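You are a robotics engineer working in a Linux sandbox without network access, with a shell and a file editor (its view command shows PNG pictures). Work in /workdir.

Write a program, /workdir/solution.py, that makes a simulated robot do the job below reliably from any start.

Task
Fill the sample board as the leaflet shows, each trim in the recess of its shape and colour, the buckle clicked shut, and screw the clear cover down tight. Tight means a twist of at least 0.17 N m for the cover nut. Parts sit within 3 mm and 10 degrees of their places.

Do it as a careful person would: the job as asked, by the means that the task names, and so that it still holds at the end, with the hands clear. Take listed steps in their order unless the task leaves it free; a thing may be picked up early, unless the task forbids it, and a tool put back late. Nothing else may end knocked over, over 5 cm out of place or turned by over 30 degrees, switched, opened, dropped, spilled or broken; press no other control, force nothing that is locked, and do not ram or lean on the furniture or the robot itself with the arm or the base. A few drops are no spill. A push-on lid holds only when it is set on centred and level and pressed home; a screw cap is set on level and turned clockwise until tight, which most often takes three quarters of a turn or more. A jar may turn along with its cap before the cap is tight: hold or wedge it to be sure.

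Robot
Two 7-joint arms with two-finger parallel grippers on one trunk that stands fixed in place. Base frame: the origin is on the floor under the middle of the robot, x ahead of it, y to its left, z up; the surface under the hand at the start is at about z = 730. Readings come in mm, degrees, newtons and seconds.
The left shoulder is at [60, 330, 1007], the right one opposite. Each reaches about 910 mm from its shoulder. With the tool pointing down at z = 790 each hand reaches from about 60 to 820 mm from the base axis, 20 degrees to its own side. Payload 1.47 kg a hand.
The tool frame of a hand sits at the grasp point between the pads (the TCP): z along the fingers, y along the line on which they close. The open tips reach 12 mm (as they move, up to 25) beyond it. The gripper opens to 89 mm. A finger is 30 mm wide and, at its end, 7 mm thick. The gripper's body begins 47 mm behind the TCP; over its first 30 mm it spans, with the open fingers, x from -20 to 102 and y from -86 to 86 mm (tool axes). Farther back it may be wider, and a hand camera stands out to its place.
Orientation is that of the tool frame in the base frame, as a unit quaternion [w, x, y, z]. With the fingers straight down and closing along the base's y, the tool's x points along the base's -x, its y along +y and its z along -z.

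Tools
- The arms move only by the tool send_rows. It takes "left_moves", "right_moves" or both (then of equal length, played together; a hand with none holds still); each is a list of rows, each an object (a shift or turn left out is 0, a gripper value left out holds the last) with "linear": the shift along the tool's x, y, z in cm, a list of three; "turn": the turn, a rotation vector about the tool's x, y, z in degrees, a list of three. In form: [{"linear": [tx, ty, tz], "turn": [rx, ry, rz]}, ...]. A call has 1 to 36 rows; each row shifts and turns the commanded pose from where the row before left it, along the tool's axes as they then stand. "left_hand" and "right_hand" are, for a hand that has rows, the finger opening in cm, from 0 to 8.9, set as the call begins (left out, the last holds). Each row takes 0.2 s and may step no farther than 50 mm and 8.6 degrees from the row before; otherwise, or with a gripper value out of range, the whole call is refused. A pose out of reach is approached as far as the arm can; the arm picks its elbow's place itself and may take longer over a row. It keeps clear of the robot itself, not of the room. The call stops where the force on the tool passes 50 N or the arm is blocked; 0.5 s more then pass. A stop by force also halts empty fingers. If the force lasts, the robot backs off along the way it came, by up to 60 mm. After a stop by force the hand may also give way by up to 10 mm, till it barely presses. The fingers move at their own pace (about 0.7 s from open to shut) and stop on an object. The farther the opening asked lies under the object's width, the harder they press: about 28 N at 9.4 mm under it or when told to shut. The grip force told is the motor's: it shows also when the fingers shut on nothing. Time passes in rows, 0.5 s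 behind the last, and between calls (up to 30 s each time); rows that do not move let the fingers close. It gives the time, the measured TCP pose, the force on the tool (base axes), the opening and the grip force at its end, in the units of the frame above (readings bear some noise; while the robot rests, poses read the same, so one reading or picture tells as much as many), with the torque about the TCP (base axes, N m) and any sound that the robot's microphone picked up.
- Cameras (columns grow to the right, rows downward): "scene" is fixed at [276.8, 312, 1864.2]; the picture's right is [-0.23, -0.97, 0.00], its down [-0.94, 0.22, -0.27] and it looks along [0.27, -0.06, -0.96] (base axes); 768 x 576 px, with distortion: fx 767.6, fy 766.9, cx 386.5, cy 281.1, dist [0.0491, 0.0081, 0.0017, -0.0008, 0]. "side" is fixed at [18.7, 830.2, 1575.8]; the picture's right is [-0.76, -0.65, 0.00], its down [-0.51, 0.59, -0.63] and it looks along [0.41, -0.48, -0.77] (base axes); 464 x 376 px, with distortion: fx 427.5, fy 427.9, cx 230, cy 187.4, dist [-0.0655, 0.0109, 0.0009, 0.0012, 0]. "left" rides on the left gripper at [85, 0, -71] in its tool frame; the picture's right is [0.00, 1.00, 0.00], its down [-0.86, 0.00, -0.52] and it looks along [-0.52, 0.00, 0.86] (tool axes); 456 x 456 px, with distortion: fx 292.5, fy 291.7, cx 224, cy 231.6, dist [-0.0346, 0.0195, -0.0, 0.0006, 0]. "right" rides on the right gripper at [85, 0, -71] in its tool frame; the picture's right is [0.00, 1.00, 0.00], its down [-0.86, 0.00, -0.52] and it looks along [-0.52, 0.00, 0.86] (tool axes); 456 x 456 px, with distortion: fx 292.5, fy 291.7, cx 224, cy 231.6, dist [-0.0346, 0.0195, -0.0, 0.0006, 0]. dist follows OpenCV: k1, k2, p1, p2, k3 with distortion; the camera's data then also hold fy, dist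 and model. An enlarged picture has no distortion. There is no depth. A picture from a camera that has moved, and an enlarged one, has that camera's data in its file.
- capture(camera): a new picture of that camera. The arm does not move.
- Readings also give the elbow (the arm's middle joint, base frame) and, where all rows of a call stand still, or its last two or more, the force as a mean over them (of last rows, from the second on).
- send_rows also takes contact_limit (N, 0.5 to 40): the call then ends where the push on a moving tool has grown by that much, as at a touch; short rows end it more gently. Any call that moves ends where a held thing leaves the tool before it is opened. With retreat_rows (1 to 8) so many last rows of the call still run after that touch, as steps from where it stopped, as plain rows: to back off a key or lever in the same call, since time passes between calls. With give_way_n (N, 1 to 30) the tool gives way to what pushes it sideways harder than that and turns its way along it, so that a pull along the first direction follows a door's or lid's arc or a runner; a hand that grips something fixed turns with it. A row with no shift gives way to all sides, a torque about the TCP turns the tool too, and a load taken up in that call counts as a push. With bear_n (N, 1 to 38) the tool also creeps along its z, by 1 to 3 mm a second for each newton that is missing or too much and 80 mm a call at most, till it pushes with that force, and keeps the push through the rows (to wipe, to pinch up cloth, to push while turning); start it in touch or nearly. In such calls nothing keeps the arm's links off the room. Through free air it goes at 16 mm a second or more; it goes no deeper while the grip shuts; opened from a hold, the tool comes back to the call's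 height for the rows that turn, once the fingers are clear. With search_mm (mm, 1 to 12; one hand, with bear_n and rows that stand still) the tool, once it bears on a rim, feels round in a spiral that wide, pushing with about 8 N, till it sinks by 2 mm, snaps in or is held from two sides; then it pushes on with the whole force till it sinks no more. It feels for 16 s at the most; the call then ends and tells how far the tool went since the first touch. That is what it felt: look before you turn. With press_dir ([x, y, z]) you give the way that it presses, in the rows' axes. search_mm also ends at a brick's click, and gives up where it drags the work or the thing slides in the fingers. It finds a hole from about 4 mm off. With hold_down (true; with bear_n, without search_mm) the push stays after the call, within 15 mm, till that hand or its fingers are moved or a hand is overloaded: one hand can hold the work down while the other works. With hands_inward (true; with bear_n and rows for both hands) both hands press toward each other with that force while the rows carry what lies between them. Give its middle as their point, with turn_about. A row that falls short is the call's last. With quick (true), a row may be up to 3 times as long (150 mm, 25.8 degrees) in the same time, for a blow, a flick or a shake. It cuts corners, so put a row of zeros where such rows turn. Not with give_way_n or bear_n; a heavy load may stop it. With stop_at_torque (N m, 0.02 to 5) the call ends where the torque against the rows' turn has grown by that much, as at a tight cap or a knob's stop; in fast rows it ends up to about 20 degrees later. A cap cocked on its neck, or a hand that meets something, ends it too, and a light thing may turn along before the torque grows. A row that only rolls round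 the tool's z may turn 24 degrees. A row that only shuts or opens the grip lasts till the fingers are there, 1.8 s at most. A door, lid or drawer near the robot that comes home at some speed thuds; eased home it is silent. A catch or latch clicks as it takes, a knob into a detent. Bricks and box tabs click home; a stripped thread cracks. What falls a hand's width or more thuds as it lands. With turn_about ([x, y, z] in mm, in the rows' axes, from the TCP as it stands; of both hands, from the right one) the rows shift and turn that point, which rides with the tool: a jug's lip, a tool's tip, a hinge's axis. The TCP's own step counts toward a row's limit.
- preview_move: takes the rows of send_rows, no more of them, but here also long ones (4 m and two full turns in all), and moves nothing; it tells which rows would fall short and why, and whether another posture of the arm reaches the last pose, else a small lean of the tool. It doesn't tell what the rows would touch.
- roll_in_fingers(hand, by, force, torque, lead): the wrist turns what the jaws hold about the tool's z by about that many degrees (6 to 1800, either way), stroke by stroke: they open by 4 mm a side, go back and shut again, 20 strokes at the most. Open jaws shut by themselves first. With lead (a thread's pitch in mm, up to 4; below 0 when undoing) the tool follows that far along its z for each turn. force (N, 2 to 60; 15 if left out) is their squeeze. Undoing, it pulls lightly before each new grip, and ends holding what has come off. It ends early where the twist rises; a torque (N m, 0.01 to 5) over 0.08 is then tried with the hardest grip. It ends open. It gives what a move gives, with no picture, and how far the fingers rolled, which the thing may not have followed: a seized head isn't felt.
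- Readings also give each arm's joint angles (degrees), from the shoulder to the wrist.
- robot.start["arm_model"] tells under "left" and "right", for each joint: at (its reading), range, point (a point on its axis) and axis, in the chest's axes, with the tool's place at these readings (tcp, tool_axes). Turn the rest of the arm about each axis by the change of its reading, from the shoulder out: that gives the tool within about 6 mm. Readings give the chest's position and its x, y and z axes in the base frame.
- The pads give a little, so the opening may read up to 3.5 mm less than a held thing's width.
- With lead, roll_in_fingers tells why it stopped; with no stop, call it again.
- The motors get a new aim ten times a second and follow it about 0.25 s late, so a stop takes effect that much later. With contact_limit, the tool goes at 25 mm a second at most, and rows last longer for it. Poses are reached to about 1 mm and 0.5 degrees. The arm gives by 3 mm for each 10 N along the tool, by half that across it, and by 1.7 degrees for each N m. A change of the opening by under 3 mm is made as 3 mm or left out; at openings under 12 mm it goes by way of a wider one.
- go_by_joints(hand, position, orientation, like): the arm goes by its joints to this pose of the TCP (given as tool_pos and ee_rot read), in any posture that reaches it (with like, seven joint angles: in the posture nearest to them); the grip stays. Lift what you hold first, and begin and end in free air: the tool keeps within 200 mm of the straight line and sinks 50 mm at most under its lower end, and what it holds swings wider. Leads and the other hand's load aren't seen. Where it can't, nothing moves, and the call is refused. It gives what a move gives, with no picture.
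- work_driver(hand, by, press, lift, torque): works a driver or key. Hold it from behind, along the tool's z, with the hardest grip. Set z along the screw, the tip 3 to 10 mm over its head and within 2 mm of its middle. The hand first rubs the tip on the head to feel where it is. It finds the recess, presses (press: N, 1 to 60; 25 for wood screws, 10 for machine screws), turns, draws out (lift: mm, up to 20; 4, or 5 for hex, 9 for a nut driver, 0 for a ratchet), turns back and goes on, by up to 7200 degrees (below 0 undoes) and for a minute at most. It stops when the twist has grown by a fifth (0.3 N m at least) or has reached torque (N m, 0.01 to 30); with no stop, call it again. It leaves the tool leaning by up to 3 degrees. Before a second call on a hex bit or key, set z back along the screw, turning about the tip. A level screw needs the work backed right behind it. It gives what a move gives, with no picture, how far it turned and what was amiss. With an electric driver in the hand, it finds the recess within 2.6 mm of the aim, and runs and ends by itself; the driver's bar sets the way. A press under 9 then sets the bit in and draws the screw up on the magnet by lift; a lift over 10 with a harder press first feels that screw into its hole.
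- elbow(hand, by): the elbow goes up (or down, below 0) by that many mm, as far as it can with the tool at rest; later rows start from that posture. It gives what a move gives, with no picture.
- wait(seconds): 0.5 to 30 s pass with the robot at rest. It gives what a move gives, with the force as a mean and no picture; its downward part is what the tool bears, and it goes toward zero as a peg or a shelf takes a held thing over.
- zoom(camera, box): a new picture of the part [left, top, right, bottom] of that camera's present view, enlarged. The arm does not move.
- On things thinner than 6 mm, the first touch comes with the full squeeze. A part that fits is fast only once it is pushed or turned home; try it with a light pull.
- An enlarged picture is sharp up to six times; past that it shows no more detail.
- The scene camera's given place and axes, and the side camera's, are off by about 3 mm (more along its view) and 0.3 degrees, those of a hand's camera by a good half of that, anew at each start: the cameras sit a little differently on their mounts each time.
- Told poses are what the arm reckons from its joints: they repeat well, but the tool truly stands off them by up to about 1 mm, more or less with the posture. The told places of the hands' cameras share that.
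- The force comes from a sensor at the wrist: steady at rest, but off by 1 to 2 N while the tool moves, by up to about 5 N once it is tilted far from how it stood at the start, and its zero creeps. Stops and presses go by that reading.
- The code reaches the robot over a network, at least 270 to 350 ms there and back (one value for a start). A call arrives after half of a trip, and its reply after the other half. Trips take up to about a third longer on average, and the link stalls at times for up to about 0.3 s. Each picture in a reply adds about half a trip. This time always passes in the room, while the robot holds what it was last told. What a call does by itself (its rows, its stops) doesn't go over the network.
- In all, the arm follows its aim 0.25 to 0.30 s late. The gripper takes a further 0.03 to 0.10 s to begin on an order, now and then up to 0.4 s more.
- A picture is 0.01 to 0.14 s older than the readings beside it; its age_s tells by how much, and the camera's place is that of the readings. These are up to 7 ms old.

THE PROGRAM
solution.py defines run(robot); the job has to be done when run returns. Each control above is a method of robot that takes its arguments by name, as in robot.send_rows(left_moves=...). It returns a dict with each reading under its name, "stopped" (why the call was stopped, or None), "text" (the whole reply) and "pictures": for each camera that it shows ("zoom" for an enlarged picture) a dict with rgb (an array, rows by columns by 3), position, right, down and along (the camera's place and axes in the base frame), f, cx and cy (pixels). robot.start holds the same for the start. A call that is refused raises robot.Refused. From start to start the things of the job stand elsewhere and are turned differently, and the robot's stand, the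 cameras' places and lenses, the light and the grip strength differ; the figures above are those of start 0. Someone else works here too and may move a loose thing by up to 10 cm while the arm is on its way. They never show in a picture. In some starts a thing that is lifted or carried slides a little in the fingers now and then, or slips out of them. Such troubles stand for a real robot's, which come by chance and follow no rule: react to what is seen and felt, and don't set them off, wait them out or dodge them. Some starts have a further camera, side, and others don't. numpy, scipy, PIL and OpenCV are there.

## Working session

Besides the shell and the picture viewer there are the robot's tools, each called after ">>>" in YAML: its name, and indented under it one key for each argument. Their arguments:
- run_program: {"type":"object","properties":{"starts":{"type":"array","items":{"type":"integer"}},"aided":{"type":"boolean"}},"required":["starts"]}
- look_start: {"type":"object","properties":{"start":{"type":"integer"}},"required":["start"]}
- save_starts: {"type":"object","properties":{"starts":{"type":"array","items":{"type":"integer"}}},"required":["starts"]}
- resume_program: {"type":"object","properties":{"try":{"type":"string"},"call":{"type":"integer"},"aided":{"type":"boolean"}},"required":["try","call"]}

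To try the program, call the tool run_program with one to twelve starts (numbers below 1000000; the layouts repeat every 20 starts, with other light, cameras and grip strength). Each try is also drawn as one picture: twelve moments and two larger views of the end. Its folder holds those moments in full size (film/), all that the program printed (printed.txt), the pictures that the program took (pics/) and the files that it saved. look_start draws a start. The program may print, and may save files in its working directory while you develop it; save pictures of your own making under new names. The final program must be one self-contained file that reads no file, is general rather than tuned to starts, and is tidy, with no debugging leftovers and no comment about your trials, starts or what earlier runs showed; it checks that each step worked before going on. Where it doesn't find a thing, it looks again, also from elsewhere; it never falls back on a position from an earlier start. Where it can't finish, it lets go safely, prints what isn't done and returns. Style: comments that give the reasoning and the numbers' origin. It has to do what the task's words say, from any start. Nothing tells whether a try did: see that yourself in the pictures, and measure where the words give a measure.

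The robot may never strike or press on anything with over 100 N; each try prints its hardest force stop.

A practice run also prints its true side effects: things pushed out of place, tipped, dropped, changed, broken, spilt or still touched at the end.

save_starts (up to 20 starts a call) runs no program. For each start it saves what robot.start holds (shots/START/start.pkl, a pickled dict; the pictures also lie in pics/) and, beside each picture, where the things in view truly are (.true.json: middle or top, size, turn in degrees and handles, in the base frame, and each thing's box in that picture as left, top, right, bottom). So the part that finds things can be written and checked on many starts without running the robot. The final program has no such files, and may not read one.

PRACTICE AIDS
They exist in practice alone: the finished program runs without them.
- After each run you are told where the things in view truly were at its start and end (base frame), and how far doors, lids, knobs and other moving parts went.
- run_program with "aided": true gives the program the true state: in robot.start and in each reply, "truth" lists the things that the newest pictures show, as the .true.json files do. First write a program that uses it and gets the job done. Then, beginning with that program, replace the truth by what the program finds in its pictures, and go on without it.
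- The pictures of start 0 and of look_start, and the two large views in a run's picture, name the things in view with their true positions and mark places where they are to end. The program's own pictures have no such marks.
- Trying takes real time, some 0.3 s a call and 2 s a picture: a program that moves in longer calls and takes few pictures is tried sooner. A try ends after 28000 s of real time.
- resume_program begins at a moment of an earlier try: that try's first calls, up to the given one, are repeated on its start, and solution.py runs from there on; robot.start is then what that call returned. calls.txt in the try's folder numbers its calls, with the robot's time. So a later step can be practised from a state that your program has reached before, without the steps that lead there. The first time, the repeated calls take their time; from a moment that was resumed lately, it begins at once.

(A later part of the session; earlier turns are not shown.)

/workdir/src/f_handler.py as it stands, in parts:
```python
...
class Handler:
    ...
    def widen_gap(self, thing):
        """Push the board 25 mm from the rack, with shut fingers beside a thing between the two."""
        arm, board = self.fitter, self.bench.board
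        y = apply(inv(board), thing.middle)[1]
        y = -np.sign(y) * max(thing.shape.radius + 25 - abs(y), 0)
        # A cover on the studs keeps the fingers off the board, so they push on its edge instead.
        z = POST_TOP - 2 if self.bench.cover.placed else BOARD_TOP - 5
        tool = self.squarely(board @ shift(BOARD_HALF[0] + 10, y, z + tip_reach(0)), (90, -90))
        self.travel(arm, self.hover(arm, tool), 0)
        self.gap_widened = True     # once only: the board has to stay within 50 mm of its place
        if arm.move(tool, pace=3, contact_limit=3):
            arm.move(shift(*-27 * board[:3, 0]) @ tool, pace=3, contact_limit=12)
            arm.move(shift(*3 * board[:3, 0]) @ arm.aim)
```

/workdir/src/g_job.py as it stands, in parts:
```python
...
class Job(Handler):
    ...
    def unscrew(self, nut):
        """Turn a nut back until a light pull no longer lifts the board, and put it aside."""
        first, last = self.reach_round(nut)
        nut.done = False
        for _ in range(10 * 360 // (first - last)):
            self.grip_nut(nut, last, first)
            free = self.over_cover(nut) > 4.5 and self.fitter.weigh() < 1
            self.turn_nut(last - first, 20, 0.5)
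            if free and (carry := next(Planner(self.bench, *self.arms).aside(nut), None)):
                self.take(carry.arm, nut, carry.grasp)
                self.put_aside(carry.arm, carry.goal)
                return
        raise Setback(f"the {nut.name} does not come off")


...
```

```bash
cd /workdir && sed -n 130,292p src/a_geometry.py && sed -n 300,330p src/d_arm.py && cat dev/ends.py
```

```text
    """The convex hull of a loop, wider by a margin all round."""
    return hull((hull(loop)[:, None] + arc(margin, step=15)).reshape(-1, 2))


def depth_inside(polygon, points):
    """How far points lie inside a convex polygon as hull() gives it; negative outside."""
    sides = np.roll(polygon, -1, 0) - polygon
    long_enough = norm(sides, axis=1) > 1e-3
    sides, corners = sides[long_enough], polygon[long_enough]
    inward = np.c_[-sides[:, 1], sides[:, 0]] / norm(sides, axis=1)[:, None]
    return (points[..., :2] @ inward.T - (corners * inward).sum(1)).min(-1)


# ---------------------------------------------------------------- the things

class Shape:
    """A thing's form, standing on z = 0 and turned as it goes on the board.

    solids  corner points of the convex pieces that it is made of
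    marks   closed lines that show as edges, on its underside (z = 0) or on upward faces
    free    how much of its foot the finger tips leave free
    handle  how far from its middle, along x, the fingers take it
    """

    def __init__(self, solids, marks=(), free=0.0, handle=0.0, is_round=False):
        self.solids, self.marks, self.free, self.round = list(solids), list(marks), free, is_round
        self.rests = (0, 90, 180) if is_round else (0,)     # upright, lying, on its head
        self.points = np.vstack(self.solids)
        self.length, self.width, _ = np.ptp(self.points, axis=0)
        self.height = self.points[:, 2].max()
        self.middle = np.array([0, 0, self.height / 2])
        self.handle = self.middle + (handle, 0, 0)
        self.radius = norm(self.points - self.middle, axis=1).max()

    def at(self, pose):
        return [apply(pose, solid) for solid in self.solids]

    def resting(self, x, y, floor, yaw, rest=0):
        """Its pose when it rests on a floor with its middle over x, y."""
        pose = turn(z=yaw) @ turn(y=rest) @ shift(*-self.middle)
        return shift(x, y, floor - apply(pose, self.points)[:, 2].min()) @ pose

    @cached_property
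    def skin(self):
        """Points spread over its surface."""
        corners = np.vstack([solid[ConvexHull(solid).simplices] for solid in self.solids])
        points = np.linspace(corners, np.roll(corners, 1, 1), 13)[:-1].reshape(-1, 3)
        return points[np.unique(np.rint(points * (1, 1, 1.5)), axis=0, return_index=True)[1]]


def rope_lock():
    """A superelliptic body with two cord holes, and a thinner plunger that stands out."""
    circle = arc(1, step=6)
    oval = np.sign(circle) * abs(circle) ** (2 / 2.7)
    body, rim = oval * (21.05, 14.5) + (0, 4.3), oval * (20.7, 14.15) + (0, 4.3)
    tab, tab_rim = rounded(-18, 18, -18.5, 0, 9, 0), rounded(-17.7, 17.7, -18.2, 0, 8.7, 0)
    solids = [np.vstack([prism(body, 0.35, 10.75), prism(rim, 0, 11.1)]),
              np.vstack([prism(tab, 2.7, 8.5), prism(tab_rim, 2.4, 8.8)])]
    holes = [at_height(arc(3.95, centre=(u, 0.6)), 10.8) for u in (-9.65, 9.65)]
    return Shape(solids, holes + [at_height((body + rim) / 2, 11)], free=4.5)


def strap_ring(strap):
    """A half circle on 10 mm of straight side, with a wall of 4.5 mm."""
    u, v = strap / 2 + 4.5, strap / 4 + 7.25
    hole = rounded(4.5 - u, u - 4.5, 4.5 - v, v - 4.5, 0.3, u - 4.5)
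    outline = rounded(-u, u, -v, v, 2.5, u)
    return Shape([prism(outline, 0, 6)], [at_height(hole, 6), at_height(outline, 6)], free=2.0)


def ladder_buckle(strap):
    """A plate 8 mm wider than its strap, with two slots by its square end."""
    u, v = strap / 2 + 4, 0.275 * strap + 11
    slots = [at_height(rounded(4 - u, u - 4, low - v, high - v, 1.5), 8)
             for low, high in ((4.4, 8.6), (12.6, 17.3))]
    outline = rounded(-u, u, -v, v, 3, 9)
    return Shape([prism(outline, 0, 8)], slots + [at_height(outline, 8)], free=3.2)


def mirrored(half):
    """A closed line from its half on one side of the x axis."""
    half = np.array(half, float)
    return np.vstack([half, half[::-1] * (1, -1)])


def buckle_socket():
    """Tail, waist and mouth; the mouth opens toward +x."""
    tail, mouth = [(-19.95, 11), (-10, 16), (-5.9, 16)], [(7.3, 16), (19.85, 16)]
    notch = arc(7.4, -150, -30, (0.6, 19.45))
    pieces = [tail + [notch[3]], [(-8, 12.15), (8, 12.15)], [notch[-4]] + mouth]
    slot = at_height(rounded(-16.15, -12.45, -10.1, 10.1, 0.8), 13.1)
    return Shape([prism(mirrored(piece), 0.1, 13.3) for piece in pieces], [slot], free=5.0)


def buckle_plug():
    """A slotted head with three prongs toward -x."""
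    prong = np.array([(5, 9.5), (-12.3, 9.5), (-22.8, 7.7), (-22.8, 9.5), (-18.1, 12.8), (5, 12.8)])
    pieces = [prong[[0, 1, 4, 5]], prong[[1, 2, 3, 4]] + [(1, 0), (0, 0), (0, 0), (0.3, 0)]]
    solids = [prism(piece * (1, side), 0.5, 6.8) for piece in pieces for side in (1, -1)]
    solids += [prism(rounded(-18, 7, -2.5, 2.5, 2), 0.5, 6.8),
               prism(rounded(4, 22.8, -15.9, 15.9, 3), 0, 7.2)]
    slots = [at_height(rounded(u, u + 3.7, -12.5, 12.5, 1), 7.2) for u in (8.5, 15)]
    return Shape(solids, slots, free=1.5, handle=20)


LOCK, SOCKET, PLUG = rope_lock(), buckle_socket(), buckle_plug()
SOCKET_HALF, PLUG_HALF = SOCKET.length / 2, PLUG.length / 2
PLUG_HOME = shift(15.9, 0, 3.1)     # the plug in the socket's frame when the buckle is shut
RINGS = {strap: strap_ring(strap) for strap in (38, 25, 20)}
LADDERS = {strap: ladder_buckle(strap) for strap in (38, 25, 20)}
TOGGLE = Shape([lathe((6.55, 0), (7.5, 1.5), (7.5, 17), (6.75, 18)), lathe((5.2, 17), (5.2, 22)),
                lathe((6.8, 21.85), (6.8, 24.55), (5.1, 26))], free=9.0, is_round=True)
NUT = Shape([lathe((6.8, 0), (6.8, 5)), lathe((10.75, 3.8), (10.75, 12.4), (10.4, 12.8))],
            [lathe(circle) for circle in ((3.4, 12.8), (10.4, 12.8), (3.4, 0), (6.8, 0))],
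            free=4.0, is_round=True)

# The rings and ladder buckles wait on the two rails of a wooden rack.
RACK_TOP, RAIL_TOP, RAILS = 12.0, 19.0, np.array([2.0, -63.0])
RACK = Shape([prism(rounded(-115, 115, -90, 90), 0, RACK_TOP)]
             + [prism(rounded(-110, 110, y - 7, y + 7), RACK_TOP, RAIL_TOP) for y in RAILS])

# The board's own frame has its origin on the table under its middle, x along its
# rows (to the right as one reads it) and y toward the row of rope locks.
BOARD_HALF, BOARD_TOP, RECESS_DEPTH = np.array([148.0, 107.0]), 15.0, 3.0
POST_TOP, COVER_THICK = 41.0, 3.0
STUDS = np.array([(137.0, 96.0), (-137.0, -96.0)])
POSTS = np.vstack([STUDS, STUDS * (1, -1)])
POST = lathe((6, BOARD_TOP), (6, POST_TOP - 0.5), (5.5, POST_TOP))
STUD = Shape([lathe((3, 0), (3, 12), (2, 13))], [lathe((2, 13))])      # stands on its post
THREAD_START = 8.4      # how high over the post a nut rests before it is turned
BOARD = Shape([prism(rounded(-148, 148, -107, 107), 0, BOARD_TOP)]
              + [POST + (*post, 0) for post in POSTS]
              + [STUD.points + (*stud, POST_TOP) for stud in STUDS],
              [at_height(rounded(-148, 148, -107, 107), BOARD_TOP)])

# The clear cover shows by its dark frame, the rings round its holes and its knob.
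# The points spread over its pane tell what it would touch.
KNOB = Shape([lathe((12, 10), (12, 22.7), (9.7, 25))], free=7.0, is_round=True)
PANE = box(np.linspace(-146, 146, 20), np.linspace(-105, 105, 15), (0,))
COVER = Shape([np.vstack([prism(rounded(-148, 148, -107, 107, 5), 0, COVER_THICK), PANE])],
              [at_height(rounded(-144, 144, -103, 103), COVER_THICK)]
              + [lathe((ring, COVER_THICK), centre=stud) for ring in (3.9, 5.9) for stud in STUDS])

Trim = namedtuple("Trim", "name shape colour seat")     # seat: its pose in the board's frame


def trims():
    """What goes into the recesses, in the leaflet's order."""
    floor = BOARD_TOP - RECESS_DEPTH
    for colour, x in (("blue", 100), ("green", 50), ("yellow", 0), ("red", -50), ("white", -100)):
        yield Trim(f"{colour} rope lock", LOCK, colour, shift(x, 73.45, floor))
    for strap, x in ((38, 111), (25, 62), (20, 22)):
        yield Trim(f"{strap} mm strap ring", RINGS[strap], "black", shift(x, 12, floor))
    for strap, x in ((38, -33), (25, -80), (20, -118)):
        yield Trim(f"{strap} mm ladder buckle", LADDERS[strap], "black", shift(x, 12, floor))
    yield Trim("buckle socket", SOCKET, "black", shift(42, -58, floor))
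    for colour, x in (("pink", -28), ("purple", -66), ("orange", -104)):
        yield Trim(f"{colour} toggle", TOGGLE, colour, shift(x, -58, floor))


# A recess has its trim's outline with this much play all round.
RIMS = [at_height(grown(apply(trim.seat, trim.shape.points), 0.6 if trim.shape.round else 0.85),
                  BOARD_TOP) for trim in trims()]
        return self.move(shift(z=height) @ self.aim, **options)

    def roll(self, angle, pace=20.0, **options):
        """Turn about the fingers' axis, clockwise as seen from above."""
        count = int(abs(angle) / pace - 0.01) + 1
        poses = [self.aim @ turn(z=angle * k / count) for k in range(1, count + 1)]
        return self.send(poses, **options)

    def grip(self, gap):
        self.send([self.aim], gap)

    def weigh(self):
        """The force (N) that it takes to lift what the jaws grip by 3 mm; it is set down again."""
        unloaded = self.force[2]
        self.rise(3, pace=1)
        load = unloaded - self.force[2]
        self.rise(-3, pace=1)
        return load

    def raise_elbow(self):
        """Left to itself the elbow sags sideways over many moves."""
        if abs(np.prod(np.sin(np.radians(self.joints[1:3])))) > 0.4:
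            self.read(self.robot.elbow(hand=self.side, by=300))

    def wound_up(self):
        """Whether the elbow has gone the wrong way round the shoulder's upright axis."""
        return abs(self.joints[0]) > 150

    def unfold(self, goal):
        """Go by joints, into the posture that all plans reckon with."""
        x, y, z, w = Rotation.from_matrix(goal[:3, :3]).as_quat().tolist()
import glob,json,os,sys,cv2
import numpy as np
def g(im): return (255*(im/255.)**.6).astype(np.uint8)
cells=[]
for d in sorted(glob.glob(f'/workdir/runs/{sys.argv[1]}_start*')):
    F=sorted(glob.glob(d+'/pics/*_zoom.json'),key=lambda f:int(os.path.basename(f).split('_')[0]))
    J=[json.load(open(f)) for f in F]
    def spot(j,z):
        r=np.array(j['along'])+(228-j['cx'])/j['f']*np.array(j['right'])+(228-j['cy'])/j['f']*np.array(j['down'])
        return (np.array(j['position'])+r*(z-j['position'][2])/r[2])[:2]
    near=spot(J[-1],780); mid=near+(96,-137); far=near+(192,-274)
    kf=max(k for k,j in enumerate(J) if j['position'][2]<950 and j['f']>1100 and np.linalg.norm(spot(j,780)-far)<25)
    kb=max(k for k,j in enumerate(J) if 860<j['position'][2]<910 and np.linalg.norm(spot(j,748)-(mid+(-58,-50)))<22)
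    row=[cv2.resize(g(cv2.imread(F[k][:-4]+'png')),(200,200),interpolation=cv2.INTER_AREA) for k in (kb,kf,len(J)-1)]
    f=cv2.imread(sorted(glob.glob(d+'/film/*.png'))[-1]); h,w=f.shape[:2]
    row.append(cv2.resize(g(f[int(.12*h):int(.72*h),int(.25*w):int(.25*w)+int(.6*h)]),(200,200),interpolation=cv2.INTER_AREA))
    row=np.hstack(row); cv2.putText(row,d.split('start')[1],(4,18),0,.6,(0,255,255),2); cells.append(row)
cv2.imwrite('/workdir/dev/v.png',np.vstack([np.hstack(cells[i:i+2]) for i in range(0,len(cells),2)]))
```

```bash
cd /workdir && sed -i 's/self.fitter.weigh() < 1$/self.fitter.weigh() < 2/' src/g_job.py && sed -i 's/z = POST_TOP - 2 if self.bench.cover.placed/z = POST_TOP - 4 if self.bench.cover.placed/' src/f_handler.py && grep -n "weigh() <\|POST_TOP - 4" src/*.py && dev/build.sh && cp solution.py dev/solution_073.py && rm -rf dev/src_073 && cp -r src dev/src_073 && diff dev/solution_050.py solution.py; awk 'length>100' solution.py | wc -l; python3 -m pyflakes solution.py 2>&1 | head
```

```text
src/f_handler.py:263:        z = POST_TOP - 4 if self.bench.cover.placed else BOARD_TOP - 5
src/g_job.py:428:            free = self.over_cover(nut) > 4.5 and self.fitter.weigh() < 2
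2517 solution.py
342a343,350
>     def unveiled(self):
>         """The same picture less most of a pane's haze, which is all that its darkest spots show."""
>         other, (x, y) = copy(self), self.size // 4
>         middle = np.where(self.blind[..., None], 255, self.smooth)[y:-y, x:-x]
>         haze = np.float32(0.85 * np.percentile(middle, 3, axis=(0, 1)))
>         other.smooth = np.maximum(self.smooth - haze, 0)
>         return other
> 
1067a1076
>         self.force = np.array(reply[self.side + "_wrist_force"])
1177a1187,1194
>     def weigh(self):
>         """The force (N) that it takes to lift what the jaws grip by 3 mm; it is set down again."""
>         unloaded = self.force[2]
>         self.rise(3, pace=1)
>         load = unloaded - self.force[2]
>         self.rise(-3, pace=1)
>         return load
> 
1364a1382,1389
>     def board_in(self, view):
>         """The board's pose as one picture of all of it shows it."""
>         on_table = shift(z=-self.board[2, 3]) @ self.board
>         fit = refine_around([view], BOARD, on_table, 12, (9, 9, 1, 0, 0, 3), 3.0)
>         if fit.support < 0.55:
>             raise Setback("the board is not where it was")
>         return fit.pose
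> 
1512c1537,1540
<         room = distance_to(~self.bare | (self.heights(thing) > 0))[::25, ::25].ravel()
---
>         taken = ~self.bare | (self.heights(thing) > 0)
>         if self.cover_came_from is not None:    # the cover may have to go back there
>             taken |= self.chart.draw(COVER.at(self.cover_came_from)) > 0
>         room = distance_to(taken)[::25, ::25].ravel()
1918c1946
<         arm, views = self.fitter, []
---
>         arm = self.fitter
1921,1922c1949
<             views.append(arm.look())
<         return views
---
>             yield arm.look()
1926,1931c1953,1954
<         board = shift(z=-self.bench.board[2, 3]) @ self.bench.board
<         views = self.wide_views(board, 190)
<         fits = [refine_around([view], BOARD, board, 12, (9, 9, 1, 0, 0, 3), 3.0) for view in views]
<         if min(fit.support for fit in fits) < 0.55:
<             raise Setback("the board is not where it was")
<         self.bench.move_board(between(fits[0].pose, fits[1].pose, 0.5))
---
>         views = list(self.wide_views(self.bench.board, 190))
>         self.bench.move_board(between(*map(self.bench.board_in, views), 0.5))
2045,2047c2068,2071
<         beside = board @ shift(BOARD_HALF[0] + 10, y, BOARD_TOP - 5 + tip_reach(0))
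<         tool = self.squarely(beside, (90, -90))
<         self.travel(arm, shift(z=20) @ tool, 0)
---
>         # A cover on the studs keeps the fingers off the board, so they push on its edge instead.
>         z = POST_TOP - 4 if self.bench.cover.placed else BOARD_TOP - 5
>         tool = self.squarely(board @ shift(BOARD_HALF[0] + 10, y, z + tip_reach(0)), (90, -90))
>         self.travel(arm, self.hover(arm, tool), 0)
2059a2084
> NUT_NEAR = 24       # and pause 1 mm from it: meeting or leaving it at speed, they jolt the board
2097c2122
<         self.steps.update({nut: (self.screw_down, [bench.cover]) for nut in bench.nuts})
---
>         self.steps.update({nut: (self.fasten, [bench.cover]) for nut in bench.nuts})
2273c2298
<         views = self.wide_views(cover.pose, 160)
---
>         views = list(self.wide_views(cover.pose, 160))
2302c2327
<         """A cover that has slipped onto the board goes back while there is work under it."""
---
>         """The cover goes back to where it came from while there is work under it."""
2303a2329,2331
>         for nut in bench.nuts:
>             if nut.placed:
>                 self.unscrew(nut)
2343a2372,2391
>     def look_through_cover(self):
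>         """Work on the nuts may shake a trim out of its recess; its step then comes up again."""
>         bench, knob = self.bench, KNOB.at(self.bench.cover.seat)
>         pictures = {trim: [] for trim in bench.trims}
>         for board in map(bench.board_in, self.wide_views(bench.board, 230)):
>             for trim, views in pictures.items():
>                 view = self.fitter.look(trim.middle, trim.shape.radius + 15)
>                 view.pose = inv(board) @ view.pose
>                 views.append(view.without(knob, 4).unveiled())
>         for trim, views in pictures.items():
>             # Kept within the recess's play, a fit finds a third of the edges of a trim on the rim.
>             play = (0.5, 0.5, 0.2, 0, 0, 0 if trim.shape.round else 1)
>             guesses = (shift(*aside) @ trim.seat for aside in [(0, 0), *arc(0.7, 0, 270, step=90)])
>             fit = best_of(refine(views, trim.shape, guess, play, 1.0, edges=proud_edges)
>                           for guess in guesses)
>             if fit.support < 0.5:
>                 print(f"The {trim.name} has left its recess.")
>                 trim.placed = trim.done = False
>                 trim.setbacks += TRIES // 3     # the cover comes off for it twice at the most
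> 
2371c2419
<             raise Setback("there is no room to turn it")
---
>             raise Setback(f"there is no room to turn the {nut.name}")
2374,2375c2422,2434
<     def grip_nut(self, nut, roll):
<         """Wind the open hand back, measure the nut and grip it on its axis.
---
>     def reach_round(self, nut):
>         """Bring the open jaws round a nut on its stud; gives a stroke's first and last roll."""
>         arm = self.fitter
>         first, *_, last = self.free_rolls(nut)
>         around = arm.over(nut.pose, NUT_GRIP, np.clip(arm.wrist, last, first))
>         if apart(arm.aim, around) > 10 or abs(wrap(yaw_of(arm.aim) - yaw_of(around))) > 10:
>             self.travel(arm, shift(z=20) @ around, NUT_GAP)
>         if not arm.move(around, pace=4, gap=NUT_GAP, contact_limit=5):
>             raise Setback(f"the fingers met something beside the {nut.name}")
>         return first, last
> 
>     def grip_nut(self, nut, first, last):
>         """Wind the open hand back to a stroke's first roll, measure the nut and grip its axis.
2380c2439
<         for stop in (roll - 70, roll):
---
>         for stop in (first + 70 * np.sign(last - first), first):
2388c2447
<         arm.move(arm.over(nut.pose, NUT_GRIP, roll))
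---
>         arm.move(arm.over(nut.pose, NUT_GRIP, first))
2389a2449
>         arm.grip(NUT_NEAR)
2397a2458
>         arm.grip(NUT_NEAR)
2400a2462,2465
>     def over_cover(self, nut):
>         """How high a nut stands over the cover."""
>         return (nut.pose - self.bench.board @ nut.seat)[2, 3]
> 
2402,2412c2467,2468
<         arm = self.fitter
<         if not nut.placed:
<             self.set_on_stud(nut)
<         first, *_, last = self.free_rolls(nut)
<         around = arm.over(nut.pose, NUT_GRIP, np.clip(arm.wrist, last, first))
<         if apart(arm.aim, around) > 10 or abs(wrap(yaw_of(arm.aim) - yaw_of(around))) > 10:
<             self.travel(arm, shift(z=20) @ around, NUT_GAP)
<         if not arm.move(around, pace=4, gap=NUT_GAP, contact_limit=5):
<             raise Setback("the fingers met something beside it")
<         seat = self.bench.board @ nut.seat
<         # From the thread's start it is 5.5 turns down to the cover; ten are allowed for.
---
>         first, last = self.reach_round(nut)
>         # From the thread's start it is six turns down to the cover; ten are allowed for.
2414,2417c2470,2472
<             self.grip_nut(nut, first)
<             height = nut.pose[2, 3] - seat[2, 3]
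<             if height > 4:
<                 arm.rise(-1.2)      # the arm's give makes this 4 N, for the thread to take
---
>             self.grip_nut(nut, first, last)
>             if self.over_cover(nut) > 4:
>                 self.fitter.rise(-1.2)      # the arm's give makes this 4 N, for the thread to take
2421c2476
<             if height > 2.5:
---
>             if self.over_cover(nut) > 2.5:
2423c2478
<                 self.grip_nut(nut, last + 70)
---
>                 self.grip_nut(nut, last, first)
2427c2482
<             self.grip_nut(nut, first)
---
>             self.grip_nut(nut, first, last)
2430c2485
<             preload = self.grip_nut(nut, first)
---
>             preload = self.grip_nut(nut, first, last)
2433a2489,2509
> 
>     def fasten(self, nut):
>         if not nut.placed:
>             self.set_on_stud(nut)
>         self.screw_down(nut)
>         if all(other.done for other in self.bench.nuts if other is not nut):
>             self.look_through_cover()
> 
>     def unscrew(self, nut):
>         """Turn a nut back until a light pull no longer lifts the board, and put it aside."""
>         first, last = self.reach_round(nut)
>         nut.done = False
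>         for _ in range(10 * 360 // (first - last)):
>             self.grip_nut(nut, last, first)
>             free = self.over_cover(nut) > 4.5 and self.fitter.weigh() < 2
>             self.turn_nut(last - first, 20, 0.5)
>             if free and (carry := next(Planner(self.bench, *self.arms).aside(nut), None)):
>                 self.take(carry.arm, nut, carry.grasp)
>                 self.put_aside(carry.arm, carry.goal)
>                 return
>         raise Setback(f"the {nut.name} does not come off")
0
python3.13: No module named pyflakes
```

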